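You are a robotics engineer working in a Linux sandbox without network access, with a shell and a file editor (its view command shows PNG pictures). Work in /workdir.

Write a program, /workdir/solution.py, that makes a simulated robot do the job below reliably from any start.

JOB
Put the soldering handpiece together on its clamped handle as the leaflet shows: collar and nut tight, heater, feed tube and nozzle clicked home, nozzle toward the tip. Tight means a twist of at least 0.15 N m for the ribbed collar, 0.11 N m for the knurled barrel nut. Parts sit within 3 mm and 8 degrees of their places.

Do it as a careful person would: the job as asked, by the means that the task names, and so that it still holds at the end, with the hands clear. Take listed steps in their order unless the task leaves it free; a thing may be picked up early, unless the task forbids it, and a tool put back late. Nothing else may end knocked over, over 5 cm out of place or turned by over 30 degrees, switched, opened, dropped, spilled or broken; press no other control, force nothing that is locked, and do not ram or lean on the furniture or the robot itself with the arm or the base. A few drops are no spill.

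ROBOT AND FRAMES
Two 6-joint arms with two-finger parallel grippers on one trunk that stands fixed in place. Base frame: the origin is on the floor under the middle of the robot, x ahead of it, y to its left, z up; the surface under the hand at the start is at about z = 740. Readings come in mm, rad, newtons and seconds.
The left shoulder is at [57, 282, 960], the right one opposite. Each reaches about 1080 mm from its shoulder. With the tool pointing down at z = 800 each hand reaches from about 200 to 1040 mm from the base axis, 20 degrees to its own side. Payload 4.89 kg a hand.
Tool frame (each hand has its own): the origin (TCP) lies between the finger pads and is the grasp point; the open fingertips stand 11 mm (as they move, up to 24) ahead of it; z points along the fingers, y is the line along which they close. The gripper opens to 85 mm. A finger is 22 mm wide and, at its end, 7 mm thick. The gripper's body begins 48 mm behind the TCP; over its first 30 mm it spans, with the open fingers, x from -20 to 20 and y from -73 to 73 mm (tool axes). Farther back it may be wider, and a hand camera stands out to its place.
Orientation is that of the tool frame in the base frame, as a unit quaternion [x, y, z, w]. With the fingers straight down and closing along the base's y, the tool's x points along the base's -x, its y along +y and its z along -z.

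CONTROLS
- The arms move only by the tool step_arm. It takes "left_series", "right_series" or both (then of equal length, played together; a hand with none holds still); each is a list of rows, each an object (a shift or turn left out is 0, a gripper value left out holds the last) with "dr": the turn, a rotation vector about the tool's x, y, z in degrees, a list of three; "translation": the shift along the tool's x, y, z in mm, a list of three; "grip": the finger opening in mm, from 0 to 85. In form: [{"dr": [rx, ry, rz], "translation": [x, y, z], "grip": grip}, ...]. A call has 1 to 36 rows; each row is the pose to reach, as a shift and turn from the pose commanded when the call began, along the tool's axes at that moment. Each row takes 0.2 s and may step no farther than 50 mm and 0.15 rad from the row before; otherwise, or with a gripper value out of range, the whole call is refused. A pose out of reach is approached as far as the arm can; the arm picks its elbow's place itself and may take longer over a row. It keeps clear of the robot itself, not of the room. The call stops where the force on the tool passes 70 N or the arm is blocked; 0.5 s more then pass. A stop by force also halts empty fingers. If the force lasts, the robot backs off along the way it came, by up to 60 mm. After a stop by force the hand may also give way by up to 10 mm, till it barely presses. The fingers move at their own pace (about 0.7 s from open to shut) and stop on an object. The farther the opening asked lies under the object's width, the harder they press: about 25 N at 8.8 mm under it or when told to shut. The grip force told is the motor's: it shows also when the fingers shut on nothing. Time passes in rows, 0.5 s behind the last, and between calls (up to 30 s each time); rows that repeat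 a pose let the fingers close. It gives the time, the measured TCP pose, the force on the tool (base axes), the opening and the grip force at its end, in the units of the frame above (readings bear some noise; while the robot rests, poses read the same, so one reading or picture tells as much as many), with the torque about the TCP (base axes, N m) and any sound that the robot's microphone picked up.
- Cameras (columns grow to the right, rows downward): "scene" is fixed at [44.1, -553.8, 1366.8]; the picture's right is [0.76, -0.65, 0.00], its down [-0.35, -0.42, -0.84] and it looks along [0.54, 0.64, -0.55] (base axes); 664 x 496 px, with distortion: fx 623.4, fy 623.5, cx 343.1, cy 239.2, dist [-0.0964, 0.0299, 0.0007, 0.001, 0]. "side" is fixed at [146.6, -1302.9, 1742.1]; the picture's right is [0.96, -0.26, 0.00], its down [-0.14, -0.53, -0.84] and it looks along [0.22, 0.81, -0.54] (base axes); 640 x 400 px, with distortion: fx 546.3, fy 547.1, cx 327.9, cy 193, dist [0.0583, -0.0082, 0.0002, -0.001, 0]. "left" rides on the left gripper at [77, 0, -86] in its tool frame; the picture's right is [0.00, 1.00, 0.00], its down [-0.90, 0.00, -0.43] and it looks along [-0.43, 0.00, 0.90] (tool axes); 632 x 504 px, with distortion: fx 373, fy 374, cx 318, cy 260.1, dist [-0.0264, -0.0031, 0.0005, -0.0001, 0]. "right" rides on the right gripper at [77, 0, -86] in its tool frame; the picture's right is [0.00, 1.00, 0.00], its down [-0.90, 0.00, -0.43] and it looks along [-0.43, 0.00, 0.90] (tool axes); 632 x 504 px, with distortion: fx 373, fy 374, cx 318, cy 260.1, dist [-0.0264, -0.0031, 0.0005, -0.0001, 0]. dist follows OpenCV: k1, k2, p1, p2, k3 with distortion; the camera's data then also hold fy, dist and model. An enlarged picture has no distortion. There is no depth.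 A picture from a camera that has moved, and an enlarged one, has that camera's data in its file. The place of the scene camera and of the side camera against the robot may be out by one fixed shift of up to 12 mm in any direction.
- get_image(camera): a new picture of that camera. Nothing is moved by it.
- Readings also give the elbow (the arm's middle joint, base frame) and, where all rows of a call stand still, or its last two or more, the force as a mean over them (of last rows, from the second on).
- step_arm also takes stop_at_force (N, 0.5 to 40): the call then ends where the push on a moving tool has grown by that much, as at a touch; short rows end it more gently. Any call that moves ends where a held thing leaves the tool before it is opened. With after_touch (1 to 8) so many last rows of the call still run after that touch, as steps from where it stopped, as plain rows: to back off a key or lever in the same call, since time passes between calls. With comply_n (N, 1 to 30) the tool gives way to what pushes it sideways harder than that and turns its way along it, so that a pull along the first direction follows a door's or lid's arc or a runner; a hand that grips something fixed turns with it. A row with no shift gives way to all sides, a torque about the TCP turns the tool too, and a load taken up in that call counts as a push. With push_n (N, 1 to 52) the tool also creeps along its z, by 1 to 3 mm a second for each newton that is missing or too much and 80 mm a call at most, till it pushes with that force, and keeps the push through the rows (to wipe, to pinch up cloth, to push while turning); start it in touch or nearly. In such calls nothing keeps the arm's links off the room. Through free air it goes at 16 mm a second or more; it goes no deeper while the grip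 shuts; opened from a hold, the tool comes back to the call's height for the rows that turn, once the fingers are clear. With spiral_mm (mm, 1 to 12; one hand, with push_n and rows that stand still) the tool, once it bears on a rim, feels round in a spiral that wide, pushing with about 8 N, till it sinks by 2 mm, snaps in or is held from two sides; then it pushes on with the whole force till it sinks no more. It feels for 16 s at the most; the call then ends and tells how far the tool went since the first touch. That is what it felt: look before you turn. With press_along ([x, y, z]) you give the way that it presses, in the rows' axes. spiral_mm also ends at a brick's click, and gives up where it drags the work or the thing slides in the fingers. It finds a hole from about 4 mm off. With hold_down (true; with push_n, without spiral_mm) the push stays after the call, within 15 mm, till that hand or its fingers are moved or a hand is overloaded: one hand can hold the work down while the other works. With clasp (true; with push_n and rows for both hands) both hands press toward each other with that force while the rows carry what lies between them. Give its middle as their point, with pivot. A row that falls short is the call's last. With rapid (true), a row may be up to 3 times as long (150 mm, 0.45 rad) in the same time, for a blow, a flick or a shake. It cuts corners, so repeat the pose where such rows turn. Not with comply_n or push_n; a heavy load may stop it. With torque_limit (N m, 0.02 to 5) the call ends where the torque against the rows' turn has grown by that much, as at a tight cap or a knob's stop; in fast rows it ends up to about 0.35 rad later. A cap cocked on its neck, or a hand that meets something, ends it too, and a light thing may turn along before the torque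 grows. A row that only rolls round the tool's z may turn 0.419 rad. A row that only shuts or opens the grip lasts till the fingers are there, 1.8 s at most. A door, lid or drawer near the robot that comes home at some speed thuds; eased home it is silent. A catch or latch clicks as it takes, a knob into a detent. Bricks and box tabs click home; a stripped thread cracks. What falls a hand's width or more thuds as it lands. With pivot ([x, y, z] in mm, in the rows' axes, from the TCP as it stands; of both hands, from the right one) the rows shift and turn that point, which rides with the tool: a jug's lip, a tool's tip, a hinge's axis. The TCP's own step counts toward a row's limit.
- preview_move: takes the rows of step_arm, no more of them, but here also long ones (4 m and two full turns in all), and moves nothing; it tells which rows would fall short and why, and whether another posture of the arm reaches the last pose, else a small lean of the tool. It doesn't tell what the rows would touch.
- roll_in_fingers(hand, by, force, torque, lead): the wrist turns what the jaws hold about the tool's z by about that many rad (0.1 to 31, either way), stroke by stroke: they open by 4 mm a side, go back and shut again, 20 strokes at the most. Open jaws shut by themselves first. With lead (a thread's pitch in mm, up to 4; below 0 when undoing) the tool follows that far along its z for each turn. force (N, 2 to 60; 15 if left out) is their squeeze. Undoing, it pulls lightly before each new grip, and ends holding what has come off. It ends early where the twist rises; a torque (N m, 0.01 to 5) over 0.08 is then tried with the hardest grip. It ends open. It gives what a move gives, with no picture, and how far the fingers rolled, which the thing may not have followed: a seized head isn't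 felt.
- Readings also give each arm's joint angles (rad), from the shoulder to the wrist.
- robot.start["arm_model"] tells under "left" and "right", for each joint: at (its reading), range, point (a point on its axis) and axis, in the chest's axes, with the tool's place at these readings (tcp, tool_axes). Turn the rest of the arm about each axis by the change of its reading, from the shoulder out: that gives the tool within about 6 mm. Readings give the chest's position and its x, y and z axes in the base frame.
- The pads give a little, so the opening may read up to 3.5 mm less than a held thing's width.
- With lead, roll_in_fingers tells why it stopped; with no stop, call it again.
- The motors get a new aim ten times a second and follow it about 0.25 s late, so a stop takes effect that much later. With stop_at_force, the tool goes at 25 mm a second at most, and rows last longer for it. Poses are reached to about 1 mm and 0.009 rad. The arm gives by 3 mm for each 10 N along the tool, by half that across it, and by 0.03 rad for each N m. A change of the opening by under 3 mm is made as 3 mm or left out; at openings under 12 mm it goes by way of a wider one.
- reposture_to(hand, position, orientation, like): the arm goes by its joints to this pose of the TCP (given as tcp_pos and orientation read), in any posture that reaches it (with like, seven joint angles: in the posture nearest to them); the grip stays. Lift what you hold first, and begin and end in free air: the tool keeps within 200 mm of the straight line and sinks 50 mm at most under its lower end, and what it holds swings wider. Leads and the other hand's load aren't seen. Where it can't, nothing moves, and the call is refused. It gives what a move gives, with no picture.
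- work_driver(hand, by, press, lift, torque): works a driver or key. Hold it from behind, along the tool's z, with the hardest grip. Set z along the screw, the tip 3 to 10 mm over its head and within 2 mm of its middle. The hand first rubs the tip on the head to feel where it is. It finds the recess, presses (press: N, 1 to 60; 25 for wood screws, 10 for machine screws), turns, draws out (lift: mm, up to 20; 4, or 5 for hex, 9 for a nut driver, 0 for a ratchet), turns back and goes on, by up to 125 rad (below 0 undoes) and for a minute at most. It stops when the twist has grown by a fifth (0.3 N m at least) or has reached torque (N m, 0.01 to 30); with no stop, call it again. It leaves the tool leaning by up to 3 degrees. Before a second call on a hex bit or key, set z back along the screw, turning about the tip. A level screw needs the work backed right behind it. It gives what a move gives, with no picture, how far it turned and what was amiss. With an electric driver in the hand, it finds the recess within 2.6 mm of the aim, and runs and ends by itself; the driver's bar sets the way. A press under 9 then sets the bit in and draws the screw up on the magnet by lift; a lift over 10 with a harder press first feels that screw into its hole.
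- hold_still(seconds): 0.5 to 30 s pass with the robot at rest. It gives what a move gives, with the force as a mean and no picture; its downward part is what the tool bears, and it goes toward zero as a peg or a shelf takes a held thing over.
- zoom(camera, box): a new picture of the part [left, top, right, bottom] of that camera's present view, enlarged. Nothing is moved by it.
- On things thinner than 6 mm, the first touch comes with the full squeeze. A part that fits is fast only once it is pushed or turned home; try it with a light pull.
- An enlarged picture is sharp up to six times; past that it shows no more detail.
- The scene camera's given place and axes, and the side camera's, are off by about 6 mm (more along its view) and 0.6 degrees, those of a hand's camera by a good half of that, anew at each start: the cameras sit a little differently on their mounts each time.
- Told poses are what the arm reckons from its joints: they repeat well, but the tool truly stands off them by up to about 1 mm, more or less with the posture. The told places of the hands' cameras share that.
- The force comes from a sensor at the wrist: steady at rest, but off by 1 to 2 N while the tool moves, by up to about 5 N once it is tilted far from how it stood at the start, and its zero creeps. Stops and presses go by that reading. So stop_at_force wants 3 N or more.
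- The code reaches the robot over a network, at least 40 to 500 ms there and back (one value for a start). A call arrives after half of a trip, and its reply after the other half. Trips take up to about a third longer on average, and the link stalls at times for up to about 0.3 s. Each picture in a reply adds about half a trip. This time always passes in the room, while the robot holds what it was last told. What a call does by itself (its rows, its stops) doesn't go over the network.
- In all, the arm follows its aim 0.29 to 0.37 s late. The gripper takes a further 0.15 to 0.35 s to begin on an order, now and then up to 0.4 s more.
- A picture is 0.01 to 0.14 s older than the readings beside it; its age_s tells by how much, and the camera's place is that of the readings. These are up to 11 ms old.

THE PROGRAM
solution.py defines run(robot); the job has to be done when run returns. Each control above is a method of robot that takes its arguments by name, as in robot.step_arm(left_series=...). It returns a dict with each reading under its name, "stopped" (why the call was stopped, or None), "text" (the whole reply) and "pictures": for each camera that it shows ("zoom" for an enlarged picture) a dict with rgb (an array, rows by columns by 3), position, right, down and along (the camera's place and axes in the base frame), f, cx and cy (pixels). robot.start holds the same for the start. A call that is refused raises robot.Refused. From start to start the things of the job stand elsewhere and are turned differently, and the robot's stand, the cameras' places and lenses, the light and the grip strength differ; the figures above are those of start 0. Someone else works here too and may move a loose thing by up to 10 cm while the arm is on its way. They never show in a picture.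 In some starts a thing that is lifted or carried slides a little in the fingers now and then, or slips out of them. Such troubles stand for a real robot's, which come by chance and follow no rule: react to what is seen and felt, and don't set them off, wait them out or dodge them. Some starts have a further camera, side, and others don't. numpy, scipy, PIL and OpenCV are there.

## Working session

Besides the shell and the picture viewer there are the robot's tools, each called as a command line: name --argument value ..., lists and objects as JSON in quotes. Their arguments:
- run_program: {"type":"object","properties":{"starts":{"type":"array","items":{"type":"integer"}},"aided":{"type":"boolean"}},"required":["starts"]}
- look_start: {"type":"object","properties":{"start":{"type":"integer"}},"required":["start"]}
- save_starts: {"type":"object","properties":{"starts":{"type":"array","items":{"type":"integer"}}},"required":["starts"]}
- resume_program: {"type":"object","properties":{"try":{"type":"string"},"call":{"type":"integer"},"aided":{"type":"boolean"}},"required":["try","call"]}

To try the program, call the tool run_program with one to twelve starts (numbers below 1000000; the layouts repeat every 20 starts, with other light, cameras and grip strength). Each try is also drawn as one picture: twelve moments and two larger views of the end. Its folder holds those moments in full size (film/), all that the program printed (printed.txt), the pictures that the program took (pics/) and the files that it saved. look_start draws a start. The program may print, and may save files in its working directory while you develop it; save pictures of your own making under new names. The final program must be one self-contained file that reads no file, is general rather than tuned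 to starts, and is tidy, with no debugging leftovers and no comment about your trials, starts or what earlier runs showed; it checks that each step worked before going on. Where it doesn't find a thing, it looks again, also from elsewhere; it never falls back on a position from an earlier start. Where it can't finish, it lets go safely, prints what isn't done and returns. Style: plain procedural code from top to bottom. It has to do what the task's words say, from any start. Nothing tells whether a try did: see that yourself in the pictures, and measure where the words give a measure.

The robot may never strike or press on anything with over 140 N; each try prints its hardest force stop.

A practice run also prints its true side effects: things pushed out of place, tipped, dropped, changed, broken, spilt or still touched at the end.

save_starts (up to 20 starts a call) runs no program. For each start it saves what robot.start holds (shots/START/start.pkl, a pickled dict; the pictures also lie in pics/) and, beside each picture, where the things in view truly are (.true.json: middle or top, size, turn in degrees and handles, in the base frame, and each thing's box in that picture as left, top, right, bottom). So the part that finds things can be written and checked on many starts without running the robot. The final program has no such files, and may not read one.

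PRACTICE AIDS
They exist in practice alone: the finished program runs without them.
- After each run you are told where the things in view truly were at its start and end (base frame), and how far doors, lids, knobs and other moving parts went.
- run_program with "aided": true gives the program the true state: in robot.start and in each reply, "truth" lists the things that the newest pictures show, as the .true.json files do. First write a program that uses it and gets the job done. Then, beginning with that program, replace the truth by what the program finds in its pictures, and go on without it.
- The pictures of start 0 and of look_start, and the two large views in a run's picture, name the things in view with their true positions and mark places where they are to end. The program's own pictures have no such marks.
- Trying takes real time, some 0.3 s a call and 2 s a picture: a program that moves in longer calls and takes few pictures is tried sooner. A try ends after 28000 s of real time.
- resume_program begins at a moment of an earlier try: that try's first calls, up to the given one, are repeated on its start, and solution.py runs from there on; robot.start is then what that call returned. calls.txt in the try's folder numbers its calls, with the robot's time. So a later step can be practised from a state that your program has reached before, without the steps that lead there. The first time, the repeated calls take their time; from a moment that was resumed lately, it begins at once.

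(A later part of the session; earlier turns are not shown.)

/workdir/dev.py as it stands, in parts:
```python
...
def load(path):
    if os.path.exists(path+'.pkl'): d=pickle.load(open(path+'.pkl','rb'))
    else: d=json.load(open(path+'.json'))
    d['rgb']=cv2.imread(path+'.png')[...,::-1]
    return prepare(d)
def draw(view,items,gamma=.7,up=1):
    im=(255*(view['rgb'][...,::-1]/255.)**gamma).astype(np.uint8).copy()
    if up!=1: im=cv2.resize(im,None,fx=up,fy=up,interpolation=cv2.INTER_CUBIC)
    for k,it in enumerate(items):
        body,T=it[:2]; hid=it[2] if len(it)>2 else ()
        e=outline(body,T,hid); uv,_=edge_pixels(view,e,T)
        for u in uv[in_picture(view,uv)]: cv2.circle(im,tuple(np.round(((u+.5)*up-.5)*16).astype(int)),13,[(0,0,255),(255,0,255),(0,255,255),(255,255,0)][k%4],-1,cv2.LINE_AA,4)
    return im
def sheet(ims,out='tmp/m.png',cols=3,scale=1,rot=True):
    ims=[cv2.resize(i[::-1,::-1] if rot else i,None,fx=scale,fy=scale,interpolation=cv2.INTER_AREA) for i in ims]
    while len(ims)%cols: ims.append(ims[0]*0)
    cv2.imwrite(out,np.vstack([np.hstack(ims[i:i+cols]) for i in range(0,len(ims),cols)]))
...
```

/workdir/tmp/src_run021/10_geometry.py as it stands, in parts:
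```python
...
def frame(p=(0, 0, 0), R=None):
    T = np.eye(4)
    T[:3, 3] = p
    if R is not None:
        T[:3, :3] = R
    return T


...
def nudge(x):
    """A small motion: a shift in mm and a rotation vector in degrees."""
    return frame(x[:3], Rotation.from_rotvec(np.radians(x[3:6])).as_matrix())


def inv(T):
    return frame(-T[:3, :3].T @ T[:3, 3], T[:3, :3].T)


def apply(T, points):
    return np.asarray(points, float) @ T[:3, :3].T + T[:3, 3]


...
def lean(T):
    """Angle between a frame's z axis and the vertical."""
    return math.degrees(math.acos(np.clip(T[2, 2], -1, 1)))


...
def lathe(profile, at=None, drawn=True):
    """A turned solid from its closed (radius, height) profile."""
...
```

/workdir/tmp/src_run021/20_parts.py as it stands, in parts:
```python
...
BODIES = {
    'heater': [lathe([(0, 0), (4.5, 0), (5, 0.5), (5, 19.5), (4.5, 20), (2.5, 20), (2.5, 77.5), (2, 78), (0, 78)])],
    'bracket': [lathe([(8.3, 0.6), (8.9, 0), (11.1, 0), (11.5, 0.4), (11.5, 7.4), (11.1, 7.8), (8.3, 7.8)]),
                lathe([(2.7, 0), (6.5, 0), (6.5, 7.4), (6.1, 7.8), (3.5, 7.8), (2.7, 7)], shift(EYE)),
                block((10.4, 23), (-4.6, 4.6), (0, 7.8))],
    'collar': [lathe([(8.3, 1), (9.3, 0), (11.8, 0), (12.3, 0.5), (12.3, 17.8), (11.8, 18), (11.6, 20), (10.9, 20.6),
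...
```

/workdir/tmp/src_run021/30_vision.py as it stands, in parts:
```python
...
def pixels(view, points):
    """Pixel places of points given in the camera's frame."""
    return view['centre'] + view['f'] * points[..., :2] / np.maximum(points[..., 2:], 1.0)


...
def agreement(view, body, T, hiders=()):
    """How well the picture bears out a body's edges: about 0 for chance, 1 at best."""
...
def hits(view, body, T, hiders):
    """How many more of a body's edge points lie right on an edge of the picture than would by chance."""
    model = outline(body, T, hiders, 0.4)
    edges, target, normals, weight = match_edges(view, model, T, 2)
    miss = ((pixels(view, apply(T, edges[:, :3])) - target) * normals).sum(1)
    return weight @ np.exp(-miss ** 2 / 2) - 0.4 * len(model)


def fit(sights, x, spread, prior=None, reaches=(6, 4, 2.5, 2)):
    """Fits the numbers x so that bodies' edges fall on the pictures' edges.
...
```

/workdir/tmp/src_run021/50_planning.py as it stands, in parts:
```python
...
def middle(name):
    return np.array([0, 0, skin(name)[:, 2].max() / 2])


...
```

```bash
cd /workdir && cat tmp/c1.py; cat dev.py; cat mkres.py; cat tmp/x5.py
```

```text
exec(open('/workdir/dev.py').read())
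import re
data=[]
for d in sorted(glob.glob('runs/021_start*')):
    t=open(d+'/log.txt').read()
    restore(d+'/s*_done_bracket*'); at=job['things']['collar']
    n0=int(glob.glob(d+'/s*_done_bracket*')[0].split('/')[-1][1:4])
    n=min(int(f[-12:-9]) for f in glob.glob(d+'/d*_pick.jpg') if int(f[-12:-9])>n0)
    v=loadv(d,n); centre=frame(apply(at,middle('collar')))
    sight=(v,BODIES['collar'],lambda x:inv(v['eye'])@centre@nudge(x)@inv(centre)@at,())
    x,(s,)=locate([sight],np.zeros(6),(3,3,2,3,3,3),6); T=sight[2](x)
    data.append((v,T)); print(d,n,round(s,2),x)
pickle.dump(data,open('tmp/collar_views.pkl','wb'))
ims=[section(v,T,16,-3,36,s=14) for v,T in data]
sheet(ims[:8],cols=4,rot=False)
import glob,pickle,json,os
for f in sorted(glob.glob('/workdir/src/[0-9]*.py')): exec(compile(open(f).read(),f,'exec'))
np.set_printoptions(precision=2,suppress=True,linewidth=150)
def load(path):
    if os.path.exists(path+'.pkl'): d=pickle.load(open(path+'.pkl','rb'))
    else: d=json.load(open(path+'.json'))
    d['rgb']=cv2.imread(path+'.png')[...,::-1]
    return prepare(d)
def draw(view,items,gamma=.7,up=1):
    im=(255*(view['rgb'][...,::-1]/255.)**gamma).astype(np.uint8).copy()
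    if up!=1: im=cv2.resize(im,None,fx=up,fy=up,interpolation=cv2.INTER_CUBIC)
    for k,it in enumerate(items):
        body,T=it[:2]; hid=it[2] if len(it)>2 else ()
        e=outline(body,T,hid); uv,_=edge_pixels(view,e,T)
        for u in uv[in_picture(view,uv)]: cv2.circle(im,tuple(np.round(((u+.5)*up-.5)*16).astype(int)),13,[(0,0,255),(255,0,255),(0,255,255),(255,255,0)][k%4],-1,cv2.LINE_AA,4)
    return im
def sheet(ims,out='tmp/m.png',cols=3,scale=1,rot=True):
    ims=[cv2.resize(i[::-1,::-1] if rot else i,None,fx=scale,fy=scale,interpolation=cv2.INTER_AREA) for i in ims]
    while len(ims)%cols: ims.append(ims[0]*0)
    cv2.imwrite(out,np.vstack([np.hstack(ims[i:i+cols]) for i in range(0,len(ims),cols)]))
def section(view,T,rmax,z0,z1,s=12,gamma=.6):
    "image on the plane through the body's axis that faces the camera, with mm ticks"
    e=inv(T)[:3,3]; a=math.atan2(e[1],e[0])+math.pi/2
    r,z=np.meshgrid(np.arange(-rmax,rmax,1/s),np.arange(z1,z0,-1/s))
    P=np.stack([r*math.cos(a),r*math.sin(a),z],-1)
    im=sample(view['rgb'],pixels(view,apply(T,P)))[...,::-1]
    im=(255*(im/255.)**gamma).astype(np.uint8).copy()
    for zz in range(int(z0)+1,int(z1)):
        y=int(round((z1-zz)*s)); cv2.line(im,(0,y),(14 if zz%5==0 else 6,y),(0,0,255),1)
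        if zz%5==0: cv2.putText(im,str(zz),(15,y+4),0,.4,(0,0,255),1)
    return im
def restore(path):
    f=glob.glob(path)[0]; raw=open(f,'rb').read()
    job.update(pickle.loads(zlib.decompress(raw) if f.endswith('.z') else raw))
    if 'ground' not in job: job['ground']=np.full(MAP_SIZE,job['table'],np.float32)
def loadv(run,n):
    "view number n of a run (matched to its picture by the camera data)"
    d=glob.glob(f'/workdir/runs/{run}*')[0] if '/' not in run else run
    m=pickle.load(open(f'{d}/v{n:03d}.pkl','rb'))
    fs=[f for f in sorted(glob.glob(f'{d}/pics/*.json')) if 'true' not in f]
    hit=[f for f in fs for j in [json.load(open(f))] if np.allclose(j['position'],m['told'][:3,3],atol=.02) and abs(j['f']-m['f'])<.02 and np.allclose([j['cx'],j['cy']],m['centre'],atol=.02)]
    v=load(hit[0][:-5]); v['fingers']=gripper(85)[:7]; v.update(m); v['n']=n; return v
def raw_pic(f):
    d=json.load(open(f)); d['rgb']=cv2.imread(f[:-5]+'.png')[...,::-1]; return d
def pano(run,n):
    "rebuilds the panorama that ended with call n of a run"
    d=glob.glob(f'/workdir/runs/{run}*')[0]; m=pickle.load(open(f'{d}/v{n:03d}.pkl','rb'))
    fs=[f for f in sorted(glob.glob(f'{d}/pics/*.json'),key=lambda f:int(os.path.basename(f).split('_')[0])) if 'true' not in f]
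    ks=[k for k,f in enumerate(fs) if 'zoom' not in f and k+9<len(fs) and all('zoom' in g for g in fs[k+1:k+10]) and np.allclose(json.load(open(f))['position'],m['told'][:3,3],atol=.02)]
    k=min(ks,key=lambda k:abs(int(os.path.basename(fs[k]).split('_')[0])-(n-9)))
    queue=[raw_pic(f) for f in fs[k:k+10]]; g=globals(); old=g['act'],g['keep']
    g['act']=lambda c,**a:{'pictures':{x:queue[0] for x in ('zoom','left','right')} if queue else None,'_':queue.pop(0)}
    g['keep']=lambda v:None
    job['read'][m['hand']+'_gripper_width']=85
    v=panorama(m['hand']); g['act'],g['keep']=old; v['n']=n; return v
def panos(run):
    d=glob.glob(f'/workdir/runs/{run}*')[0]
    return [int(f[-7:-4]) for f in sorted(glob.glob(d+'/v*.pkl')) for m in [pickle.load(open(f,'rb'))] if abs(m['centre'][0]-950)<60 and 1000<m['f']<1250]
import sys,glob,base64,zlib
run,snap,body=sys.argv[1:4]
f=glob.glob(f'/workdir/runs/{run}*/s{snap}*.pkl.z')[0]
blob=base64.b64encode(open(f,'rb').read()).decode()
open('/workdir/tmp/_res.py','w').write(f'''

import base64, zlib
def resume(robot):
    job.update(pickle.loads(zlib.decompress(base64.b64decode("{blob}"))))
    job.update(robot=robot, read=job.get('read', robot.start))
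    if 'left_tcp_pos' in robot.start: job['read'] = robot.start
    DBG['calls'] = {int(f.split('/')[-1][1:4])}
    if 'ground' not in job: job['ground'] = np.full(MAP_SIZE, job['table'], np.float32)
'''+open(body).read())
print(f)


TRUE = {'heater': 'ceramic heater', 'bracket': 'feed bracket', 'collar': 'ribbed collar', 'spacer': 'brass spacer', 'tip': 'soldering tip',
        'barrel': 'steel barrel', 'nut': 'knurled barrel nut', 'tube': 'feed tube', 'nozzle': 'bent nozzle'}
TRUTH = {}
old_trace = trace
def trace(control, arguments, reply):
    for t in reply.get('truth') or []:
        TRUTH[t['name']] = t
    old_trace(control, arguments, reply)


def run(robot):
    take_stock(robot)
    start_log()
    rng = np.random.default_rng(int(abs(robot.start['left_tcp_pos'][0] * 1000 + robot.start['right_tcp_pos'][1] * 77 + robot.start['pictures']['left']['f'] * 1e4)))
    get_bearings()
    snap('surveyed')
    record = {'first': {}, 'close': {}, 'before': dict(job['things'])}
    for name in PARTS:
        if lean(job['things'][name]) > 10:
            record['first'][name] = ([v['n'] for v in look_round(apply(job['things'][name], middle(name)), 110)], TRUTH[TRUE[name]])
    for name in rng.permutation(list(PARTS)):
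        name = str(name)
        try:
            at, maps = job['things'][name], relief(name)
            way = plan_fitting(name, at, maps) or plan_staging(name, at, maps)
            take(name, way, maps)
            hand = way['hand']
            move(hand, shift(z=20) @ job['aim'][hand], pace=7)
            now, H = job['aim'][hand], job['things']['handle']
            top = at_height(now, job['table'] + 320)
            way_to = (H - now)[:3, 3] * (1, 1, 0)
            end = frame(way_to * max(0.1, 1 - 45 / np.linalg.norm(way_to)) * rng.uniform(0.1, 1)) @ top
            tilt = 0 if rng.random() < 0.4 else rng.uniform(-20, 55)
            if name == 'bracket':
                tilt = rng.uniform(25, 60)
            if slant(end @ turn('y', tilt)) > 70 or posture(maps, hand, end @ turn('y', tilt)) is None:
                tilt = -tilt
            if slant(end @ turn('y', tilt)) > 70 or posture(maps, hand, end @ turn('y', tilt)) is None:
                tilt = 0
            end = end @ turn('y', tilt)
            move(hand, top)
            poses = between(hand, top, end, 35)
            job['held'] = None
            k = max(0, len(poses) - 3)
            steps = [inv(job['aim'][hand]) @ T for T in poses + poses[-1:] * 3]
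            rows = [{'translation': D[:3, 3].tolist(), 'dr': rotvec(D).tolist()} for D in steps]
            rows[k]['grip'] = PARTS[name]['hold'][2] + 12
            reply = act('step_arm', **{hand + '_series': rows})
            resume_aim(hand)
            print('dropped', name, 'tilt %.0f' % tilt, end[:3, 3])
            park(hand)
        except Exception as trouble:
            print(f'Setback: {name} {trouble!r}.')
            job['held'] = None
            job['things'].pop(name, None)
            free_hands()
    snap('dropped')
    TRUTH.clear()
    for lookout in ((-190, 150, 0, 0), (60, 200, 90, 0), (-20, 150, 0, -5), (-260, 260, 0, -12)):
        lookouts(job['things']['handle'][:2, 3], *lookout)
        for hand in HANDS:
            panorama(hand)
    record['truth'] = {n: TRUTH.get(t) for n, t in TRUE.items()}
    for name, t in record['truth'].items():
        print('truth', name, t and (t['centre'], t['tilt'], t['yaw']))
        try:
            if t:
                record['close'][name] = [v['n'] for v in look_round(np.array(t['centre']) + rng.normal(0, 1.5, 3), 110)]
        except Trouble as trouble:
            print(f'Setback: {name} {trouble}.')
        pickle.dump(record, open('record.pkl', 'wb'))
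    free_hands()
```

```bash
cd /workdir && cat > tmp/c2.py <<'E'
exec(open('/workdir/dev.py').read())
data=pickle.load(open('tmp/collar_views.pkl','rb'))
ims=[]
for v,T in data[:12]:
    c=pixels(v,apply(T,middle('collar'))).astype(int); r=int(24*v['f']/apply(T,middle('collar'))[2])
    a=draw(v,[]); b=draw(v,[(BODIES['collar'],T)])
    for im in (a,b):
        p=cv2.copyMakeBorder(im,r,r,r,r,cv2.BORDER_CONSTANT)[c[1]:c[1]+2*r,c[0]:c[0]+2*r]
        ims.append(cv2.resize(p,(380,380)))
    print(round(agreement(v,BODIES['collar'],T),2), lean(v['eye']@T))
sheet(ims[:16],cols=4)
E
./py tmp/c2.py
```

```text
0.63 108.762067502655
0.56 108.74150965559005
0.77 110.44509006656078
0.62 109.13653754034578
0.77 110.6672731534508
0.74 107.12690746570635
0.57 108.8212908452464
0.58 108.89823960272346
0.6 111.20101152377264
0.4 109.95375377065996
0.54 109.11184899590864
0.61 108.68705452332871
```

View /workdir/tmp/m.png

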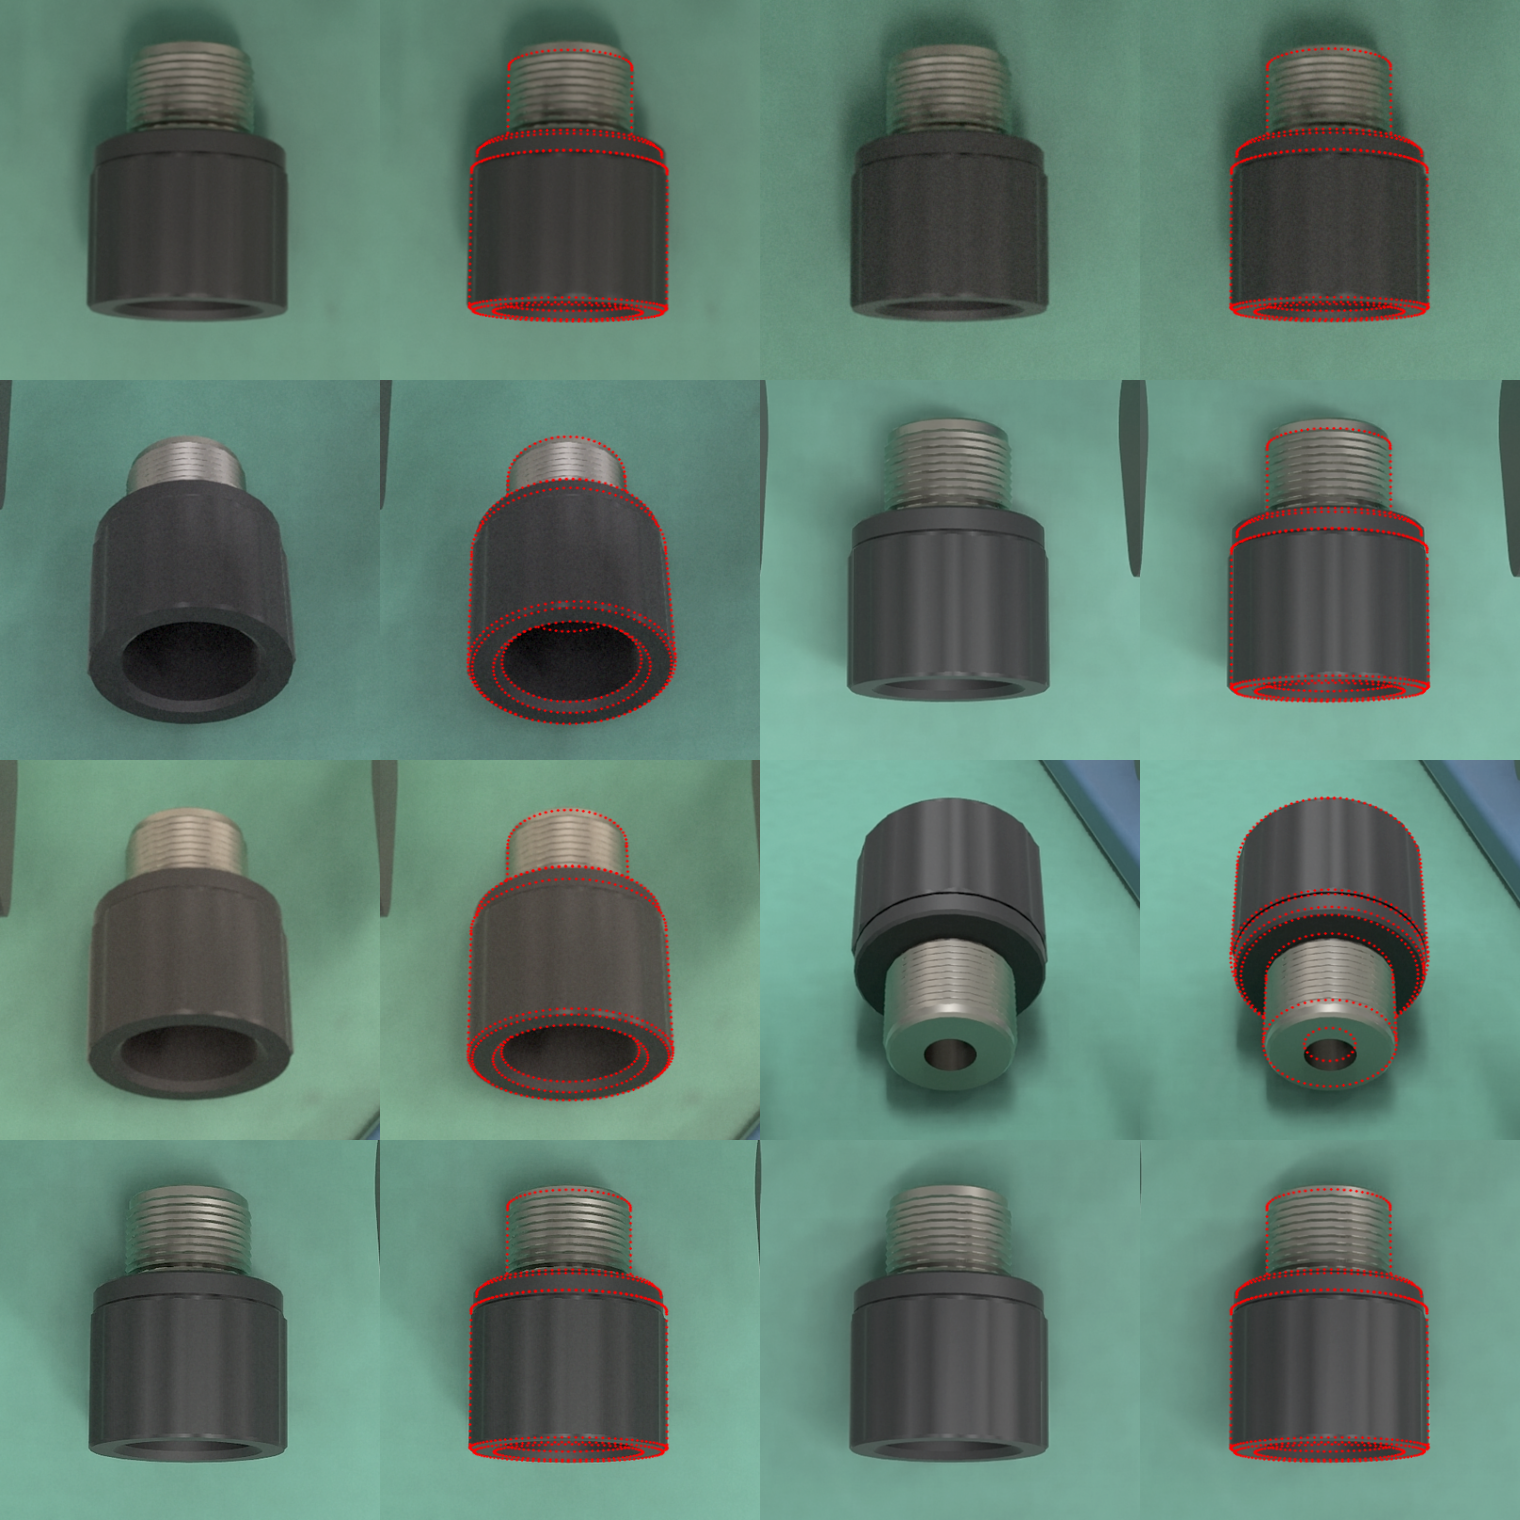

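```bash
cd /workdir && cat > tmp/c3.py <<'E'
exec(open('/workdir/dev.py').read())
data=pickle.load(open('tmp/collar_views.pkl','rb'))
def body(p):
    ri,rc,R,zb,Rb,zt,ch,rn,zn,cn,r0=p
    return [lathe([(ri,rc-ri),(rc,0),(R,0),(R,zb),(Rb,zb),(Rb,zt-ch),(Rb-ch,zt),(rn,zt),(rn,zn-cn),(rn-cn,zn),(r0,zn),(r0,12),(ri,12)])]
p=np.array([8.3,9.3,12.3,17.8,11.9,20.8,.6,7.8,32.1,.6,3.])
Ts=[T for v,T in data]
c=frame(middle('collar'))
for it in range(4):
    b=body(p)
    for k,(v,_) in enumerate(data):
        T=Ts[k]; s=(v,b,lambda x:T@c@nudge(x)@inv(c),())
        x=fit([s],np.zeros(6),(1,1,3,2,2,.01),reaches=(6,4,2.5,2)); Ts[k]=s[2](x)
    def sc(p):
        b=body(p); return np.mean([agreement(v,b,T) for (v,_),T in zip(data,Ts)])
    def hs(p):
        b=body(p); return np.mean([hits(v,b,T,()) for (v,_),T in zip(data,Ts)])
    for i in range(len(p)):
        c3=[(hs(p+np.eye(len(p))[i]*d),d) for d in (-.4,-.2,-.1,0,.1,.2,.4)]
        p[i]+=max(c3)[1]
    print(p,round(sc(p),3),round(hs(p)),np.array([agreement(v,body(p),T) for (v,_),T in zip(data,Ts)]),np.array([lean(v['eye']@T) for (v,_),T in zip(data,Ts)]))
ims=[]
for (v,_),T in zip(data,Ts):
    cc=pixels(v,apply(T,middle('collar'))).astype(int); r=int(24*v['f']/apply(T,middle('collar'))[2])
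    im=draw(v,[(body(p),T)])
    ims.append(cv2.resize(cv2.copyMakeBorder(im,r,r,r,r,cv2.BORDER_CONSTANT)[cc[1]:cc[1]+2*r,cc[0]:cc[0]+2*r],(380,380)))
sheet(ims,cols=4)
pickle.dump([(v,T) for (v,_),T in zip(data,Ts)],open('tmp/collar_views2.pkl','wb'))
E
time ./py tmp/c3.py
```

```text
[ 8.3  9.3 12.3 17.4 12.  20.7  0.5  7.9 32.1  0.6  3.2] 0.664 158 [0.68 0.63 0.78 0.67 0.8  0.72 0.67 0.7  0.5  0.53 0.57 0.73] [108.79 109.93 109.75 108.99 109.97 106.92 109.51 109.46 110.25 109.85 109.04 108.43]
[ 8.3  9.3 12.3 17.4 12.  20.6  0.5  8.  32.1  0.5  3.3] 0.698 206 [0.7  0.69 0.8  0.71 0.84 0.74 0.74 0.74 0.5  0.53 0.61 0.77] [108.84 110.06 109.94 109.04 110.08 107.58 110.18 110.17 110.39 110.24 109.06 108.62]
[ 8.3  9.3 12.3 17.4 12.  20.6  0.5  8.  32.1  0.4  3.4] 0.718 222 [0.76 0.7  0.8  0.76 0.82 0.79 0.76 0.76 0.51 0.49 0.65 0.8 ] [109.51 110.15 110.04 109.89 110.17 108.28 110.27 110.27 110.44 110.25 109.22 109.11]
[ 8.3  9.3 12.3 17.4 12.  20.5  0.4  8.  32.1  0.3  3.5] 0.731 252 [0.79 0.72 0.8  0.81 0.83 0.81 0.78 0.8  0.48 0.47 0.68 0.82] [110.16 110.17 110.08 110.35 110.21 108.51 110.27 110.29 110.46 109.93 110.24 110.23]
real	1m4.513s
user	0m53.788s
sys	0m10.859s
```

View /workdir/tmp/m.png

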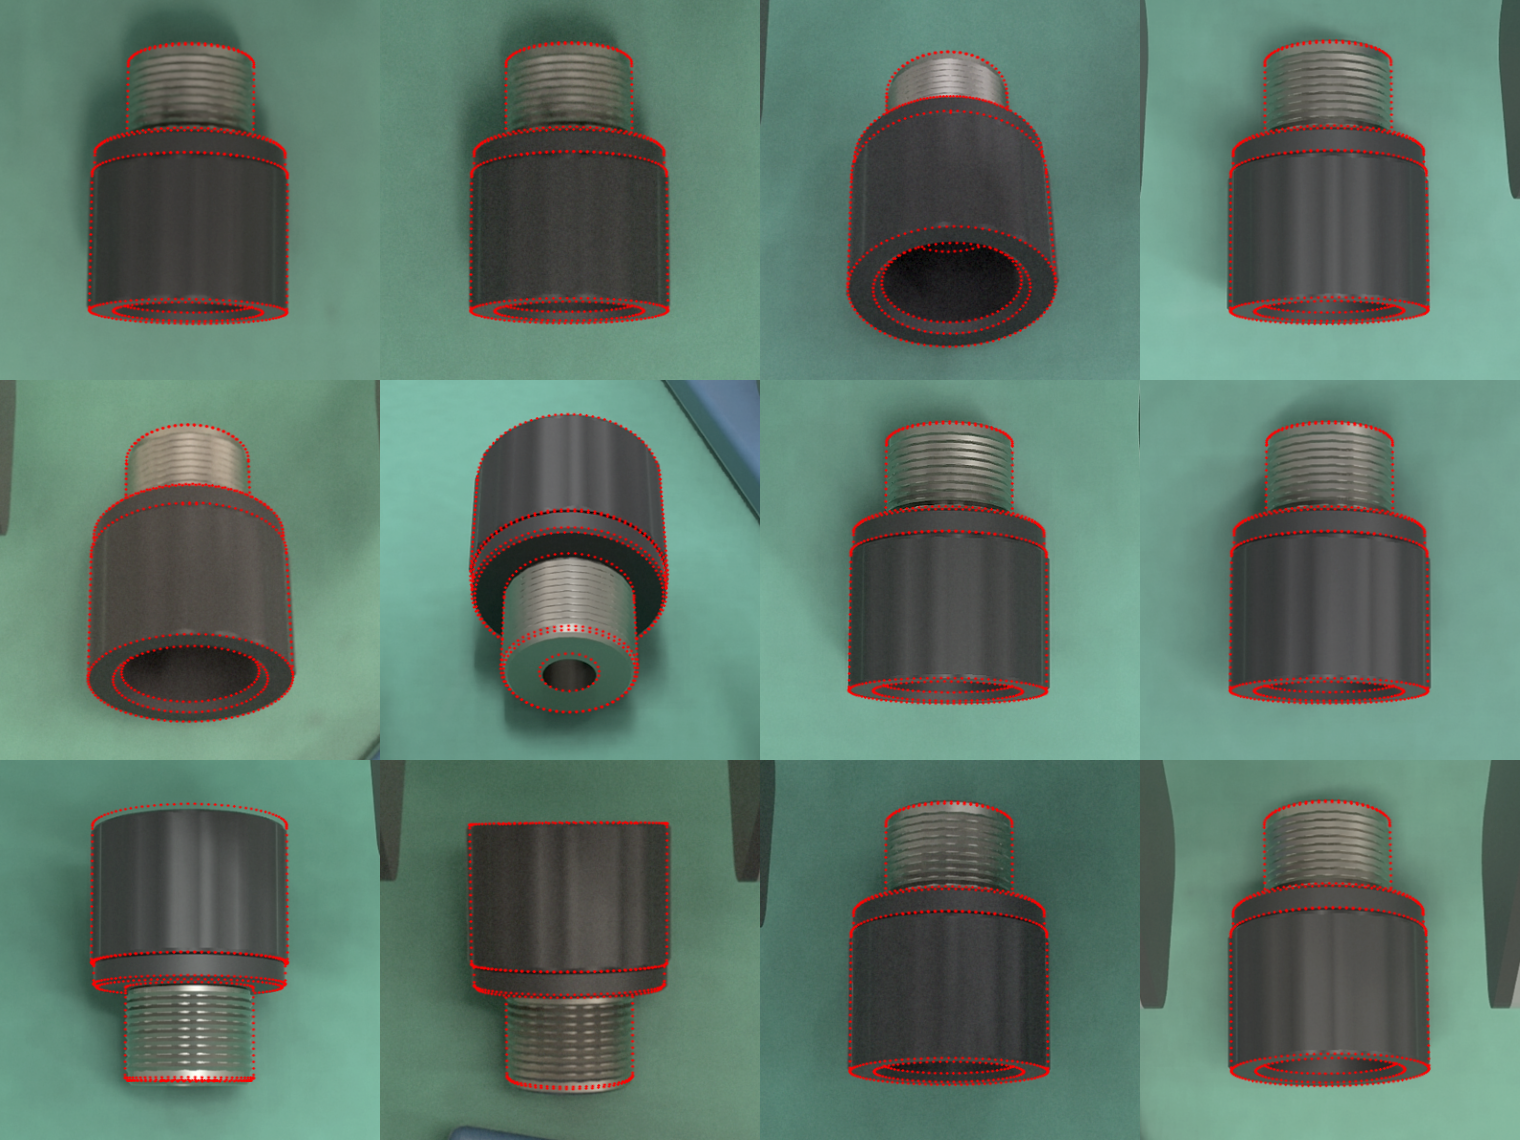

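```bash
cd /workdir && cat > tmp/c4.py <<'E'
exec(open('/workdir/dev.py').read())
data=pickle.load(open('tmp/collar_views2.pkl','rb'))
def body(p):
    ri,rc,R,zb,Rb,zt,ch,rn,zn,cn,r0=p
    return [lathe([(ri,rc-ri),(rc,0),(R,0),(R,zb),(Rb,zb),(Rb,zt-ch),(Rb-ch,zt),(rn,zt),(rn,zn-cn),(rn-cn,zn),(r0,zn),(r0,12),(ri,12)])]
p=np.array([8.3,9.3,12.35,17.4,12,20.7,.6,8,32.1,.7,3.2])
Ts=[T for v,T in data]
c=frame(middle('collar'))
for it in range(4):
    b=body(p)
    for k,(v,_) in enumerate(data):
        T=Ts[k]; s=(v,b,lambda x:T@c@nudge(x)@inv(c),())
        xs=[fit([s],np.array([0,0,dz,0,0,0.]),(1,1,3,1,1,.01),reaches=(4,2.5,2)) for dz in ((-.8,-.4,0,.4,.8) if it<2 else (0,))]
        Ts[k]=max((s[2](x) for x in xs),key=lambda U:agreement(v,b,U))
    def sc(p):
        b=body(p); return np.mean([agreement(v,b,T) for (v,_),T in zip(data,Ts)])
    def hs(p):
        b=body(p); return np.mean([hits(v,b,T,()) for (v,_),T in zip(data,Ts)])
    for i in range(len(p)):
        if i in (6,9): continue
        c3=[(hs(p+np.eye(len(p))[i]*d),d) for d in (-.3,-.1,0,.1,.3)]
        p[i]+=max(c3)[1]
    print(p,round(sc(p),3),round(hs(p)),np.array([agreement(v,body(p),T) for (v,_),T in zip(data,Ts)]),np.array([lean(v['eye']@T) for (v,_),T in zip(data,Ts)]))
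ims=[]
for (v,_),T in zip(data,Ts):
    cc=pixels(v,apply(T,middle('collar'))).astype(int); r=int(21*v['f']/apply(T,middle('collar'))[2])
    im=draw(v,[(body(p),T)])
    ims.append(cv2.resize(cv2.copyMakeBorder(im,r,r,r,r,cv2.BORDER_CONSTANT)[cc[1]:cc[1]+2*r,cc[0]:cc[0]+2*r],(440,440)))
sheet([ims[i] for i in (2,5,8,9,10,3)],cols=3)
pickle.dump([(v,T) for (v,_),T in zip(data,Ts)],open('tmp/collar_views3.pkl','wb'))
E
time ./py tmp/c4.py
```

```text
[ 8.3   9.3  12.25 17.4  12.   20.7   0.6   8.   32.2   0.7   3.1 ] 0.704 199 [0.75 0.67 0.78 0.73 0.81 0.75 0.71 0.72 0.58 0.6  0.61 0.75] [110.06 110.07 109.81 110.26 109.96 109.99 110.18 109.06 109.45 110.05 110.23 108.81]
[ 8.3   9.3  12.25 17.4  12.   20.4   0.6   8.   32.5   0.7   3.1 ] 0.725 229 [0.73 0.68 0.78 0.79 0.8  0.81 0.75 0.76 0.59 0.71 0.57 0.72] [110.09 110.2  110.13 110.4  110.21 108.56 110.32 110.28 109.27 110.47 109.16 108.79]
[ 8.3   9.3  12.25 17.4  12.1  20.4   0.6   7.9  32.5   0.7   3.1 ] 0.741 254 [0.77 0.69 0.77 0.8  0.82 0.82 0.77 0.78 0.64 0.69 0.61 0.74] [110.1  110.13 110.33 110.37 110.46 108.94 110.26 110.24 110.12 110.03 109.09 108.75]
[ 8.3   9.3  12.25 17.4  12.1  20.4   0.6   7.9  32.5   0.7   3.1 ] 0.743 258 [0.77 0.69 0.78 0.8  0.81 0.83 0.78 0.78 0.65 0.68 0.61 0.73] [110.12 110.12 110.25 110.34 110.39 109.2  110.24 110.22 110.16 109.86 109.11 108.77]
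real	0m39.512s
user	0m33.923s
sys	0m5.777s
```

View /workdir/tmp/m.png

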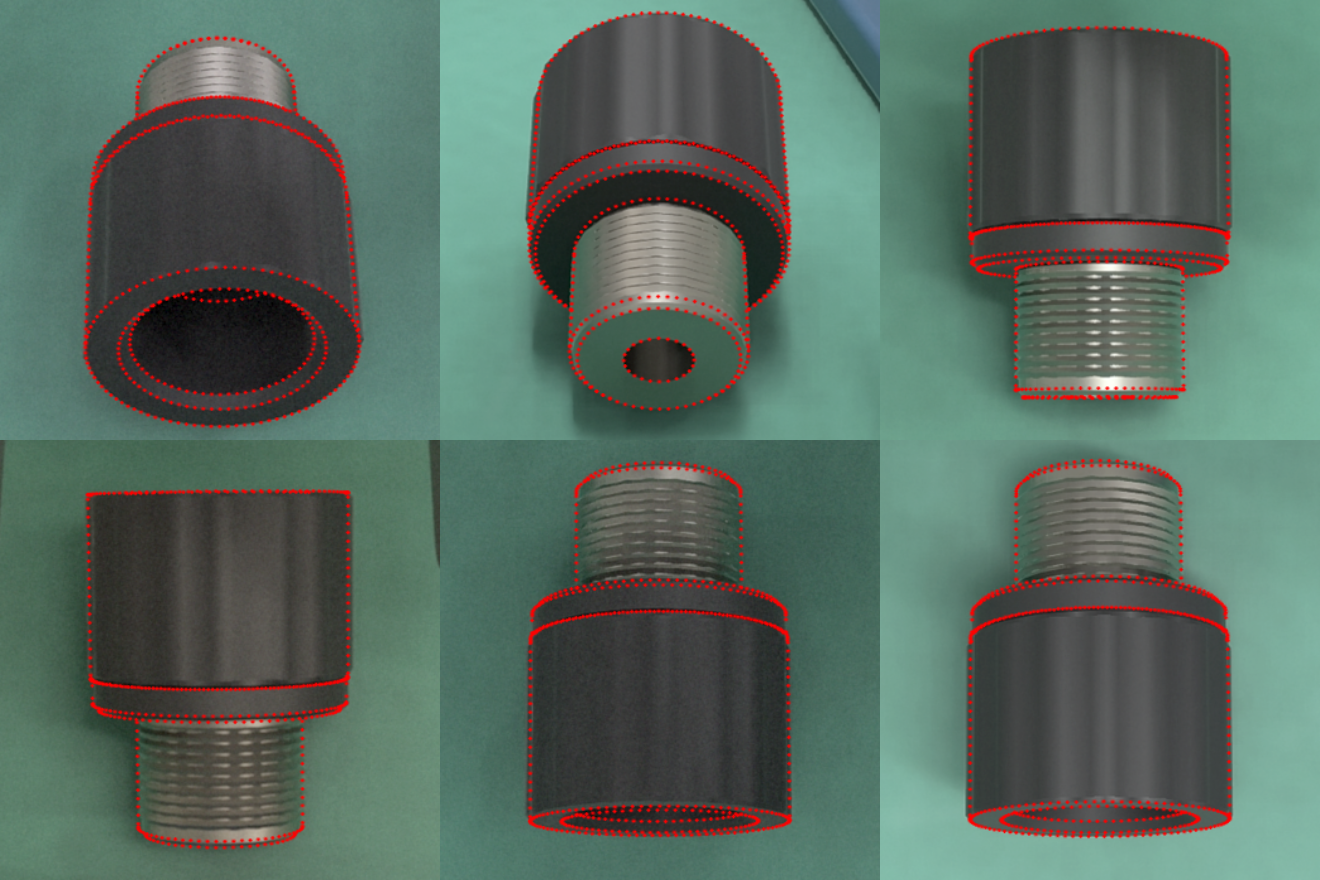

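```bash
cd /workdir && python3 - <<'E'
import json,glob
f=sorted(glob.glob('shots/0/pics/*true.json')+glob.glob('shots/0/*true.json'))[0]
d=json.load(open(f))
for t in (d if isinstance(d,list) else d.get('things',d)):
    print({k:t[k] for k in t if k in('name','size','centre','tilt')})
E
grep -h "examine collar" runs/021_start*/log.txt | head -30; grep -h "examine spacer" runs/021_start*/log.txt | head -14
```

```text
{'name': 'feed bracket', 'centre': [477.0, -17.0, 744.0], 'size': [46.0, 23.0, 8.0], 'tilt': 0}
{'name': 'brass spacer', 'centre': [559.0, -130.0, 747.0], 'size': [9.0, 9.0, 15.0], 'tilt': 0}
{'name': 'soldering tip', 'centre': [550.0, 240.0, 776.0], 'size': [9.0, 9.0, 57.0], 'tilt': 0}
{'name': 'steel barrel', 'centre': [590.0, 185.0, 773.0], 'size': [15.0, 15.0, 50.0], 'tilt': 0}
{'name': 'ceramic heater', 'centre': [610.0, 240.0, 787.0], 'size': [10.0, 10.0, 78.0], 'tilt': 0}
{'name': 'ribbed collar', 'centre': [633.0, -17.0, 753.0], 'size': [25.0, 25.0, 32.0], 'tilt': 110}
{'name': 'knurled barrel nut', 'centre': [418.0, -128.0, 747.0], 'size': [23.0, 23.0, 15.0], 'tilt': 0}
{'name': 'feed tube', 'centre': [625.0, -100.0, 780.0], 'size': [10.0, 10.0, 64.0], 'tilt': 0}
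{'name': 'bent nozzle', 'centre': [616.0, -160.0, 772.0], 'size': [27.0, 10.0, 49.0], 'tilt': 0}
{'name': 'orange-banded potentiometer', 'centre': [529.0, -313.0, 761.0], 'size': [24.0, 50.0, 32.0], 'tilt': 0}
{'name': 'orange-sleeved lead', 'centre': [637.0, -313.0, 760.0]}
{'name': 'blue-banded potentiometer', 'centre': [529.0, -359.0, 761.0], 'size': [24.0, 50.0, 32.0], 'tilt': 0}
{'name': 'blue-sleeved lead', 'centre': [637.0, -359.0, 760.0]}
{'name': 'purple-banded potentiometer', 'centre': [529.0, -405.0, 761.0], 'size': [24.0, 50.0, 32.0], 'tilt': 0}
{'name': 'purple-sleeved lead', 'centre': [637.0, -405.0, 760.0]}
{'name': 'three-way plug', 'centre': [740.0, -317.0, 745.0], 'size': [15.0, 10.0, 25.0], 'tilt': 90}
examine collar 0.63 [-0.12 -1.4  -0.54] [ 0.17  0.12  1.79 -0.44 -0.64 -0.  ] over -0.6
examine collar 0.71 [ 1.34  1.12 -0.43] [ 0.22 -0.01 -2.82  0.58 -0.31  0.  ] over -5.2
examine collar 0.63 [ 0.39  0.37 -0.49] [ 0.16  0.11  1.72 -0.21 -0.54 -0.  ] over -0.6
examine collar 0.66 [ 0.18  0.45 -0.18] [ 0.05  0.13 -2.78 -0.26 -0.55 -0.  ] over -5.1
examine collar 0.57 [ 1.41 -1.36  0.59] [-0.04  0.1   1.91  0.59 -0.82 -0.  ] over -0.4
examine collar 0.69 [ 1.82 -1.09  0.31] [-0.06 -0.05 -2.58  0.31 -0.91 -0.  ] over -4.9
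examine collar 0.63 [ 0.17 -0.01 -0.27] [ 0.09 -0.01  1.91  0.3  -0.74 -0.  ] over -0.4
examine collar 0.69 [ 0.5   0.06 -0.42] [-0.09  0.02 -2.65  0.28 -0.56  0.  ] over -5.0
examine collar 0.63 [ 1.04 -0.25 -0.57] [ 0.09 -0.02  1.95  0.07 -0.68 -0.  ] over -0.4
examine collar 0.66 [ 1.55 -0.61 -1.47] [ 0.06 -0.07 -2.64 -0.19 -0.64  0.  ] over -5.0
examine collar 0.62 [ 0.98  1.39 -0.47] [-0.02 -0.02  1.87 -0.26 -0.69 -0.  ] over -0.5
examine collar 0.66 [ 0.21 -0.41 -0.32] [-0.01  0.01 -2.74  0.4  -0.42 -0.  ] over -5.1
examine collar 0.63 [ 0.18  0.31 -1.42] [-0.03 -0.07  1.99  0.51 -0.43 -0.  ] over -0.4
examine collar 0.66 [0.61 0.96 0.41] [ 0.01  0.04 -2.75 -0.34 -0.68  0.  ] over -5.1
examine collar 0.57 [ 0.85 -0.13 -1.05] [ 0.15  0.02  1.92 -0.57 -0.65 -0.  ] over -0.4
examine collar 0.66 [-0.01  0.52 -0.63] [-0.03 -0.12 -2.64  0.56 -0.94  0.  ] over -5.0
examine collar 0.03 [ 1.05  0.51 -0.34] [-0.26  0.14 -0.09 -0.06  0.47  0.  ] over -2.4
examine collar 0.03 [ 0.85  0.42 -0.31] [ 0.08 -0.09 -0.08  0.15  0.23  0.  ] over -2.4
examine collar -0.01 [ 0.65  0.11 -0.09] [ 0.1  -0.11 -0.15  0.11  0.18  0.  ] over 12.5
examine collar 0.00 [ 0.74  0.21 -0.17] [ 0.15 -0.09 -0.24  0.06 -0.07  0.  ] over 27.4
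examine collar 0.03 [ 1.34  0.28 -0.3 ] [-0.39  0.17  0.02  0.48  0.61  0.  ] over -2.3
examine collar 0.05 [ 1.21  0.37 -0.05] [ 0.02  0.01 -0.13  0.22  0.34  0.  ] over -2.5
examine collar -0.03 [1.01 0.11 0.11] [ 0.01 -0.04 -0.17  0.03  0.31 -0.  ] over 12.5
examine collar 0.00 [1.09 0.18 0.05] [ 0.07 -0.04 -0.34 -0.01 -0.13  0.  ] over 27.3
examine collar 0.64 [1.41 0.15 0.  ] [ 0.04  0.1   1.86 -0.14 -0.83 -0.  ] over -0.5
examine collar 0.66 [-0.54 -0.16 -0.5 ] [-0.1   0.09 -2.61 -0.49 -0.71  0.  ] over -5.0
examine collar -0.03 [ 2.19  0.15 -0.56] [ 0.06 -0.1  -0.13  0.06  0.35 -0.  ] over -2.5
examine collar 0.14 [ 1.57 -0.27 -0.45] [-0.02 -0.02 -0.15  0.4   0.13 -0.  ] over -2.5
examine collar 0.20 [ 1.02 -0.43 -0.21] [-0.03  0.06 -0.16  0.08 -0.08  0.  ] over 12.5
examine collar -0.00 [ 1.11 -0.41 -0.31] [-0.03  0.16 -0.34 -0.2  -0.09  0.  ] over 27.3
examine spacer 0.59 [ 1.34  1.29 -0.65] [ 0.41 -0.41  0.5   0.16  0.54 -0.  ] over 0.5
examine spacer 0.59 [ 1.4   0.72 -1.57] [ 0.09 -0.1  -0.01  0.27  0.36 -0.  ] over -0.0
examine spacer 0.60 [ 1.57 -0.9   0.1 ] [ 0.16 -0.14  0.02  0.11  0.19 -0.  ] over 0.0
examine spacer 0.72 [ 0.09  0.57 -0.77] [ 0.15  0.19  0.57 -0.08  0.42 -0.  ] over 0.6
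examine spacer 0.46 [ 1.2  -0.61 -1.56] [ 0.1   0.09 -0.31  0.17  0.16  0.  ] over -0.3
examine spacer 0.65 [ 2.2  -0.27 -1.63] [ 0.04  0.03  0.67 -0.06  0.09 -0.  ] over 0.7
examine spacer 0.57 [ 0.36 -0.33 -0.81] [ 0.05 -0.05 -0.22 -0.07  0.38  0.  ] over -0.2
examine spacer 0.56 [ 0.3   0.22 -1.47] [ 0.21 -0.27  0.19  0.22  0.19  0.  ] over 0.2
examine spacer 0.56 [-0.2   0.92 -0.66] [-0.15  0.12 -0.44 -0.25 -0.16  0.  ] over -0.4
examine spacer 0.69 [ 1.76  0.62 -0.23] [ 0.09 -0.11  0.61 -0.16  0.25  0.  ] over 0.6
examine spacer 0.52 [ 1.98  0.44 -0.94] [ 0.02 -0.05  0.03  0.19  0.2  -0.  ] over 0.0
examine spacer 0.56 [ 0.44 -0.06 -0.55] [-0.05  0.17  0.05 -0.19  0.05  0.  ] over 0.0
examine spacer 0.59 [ 1.49  0.43 -0.49] [ 0.2  -0.26  0.13  0.21 -0.1  -0.  ] over 0.1
```

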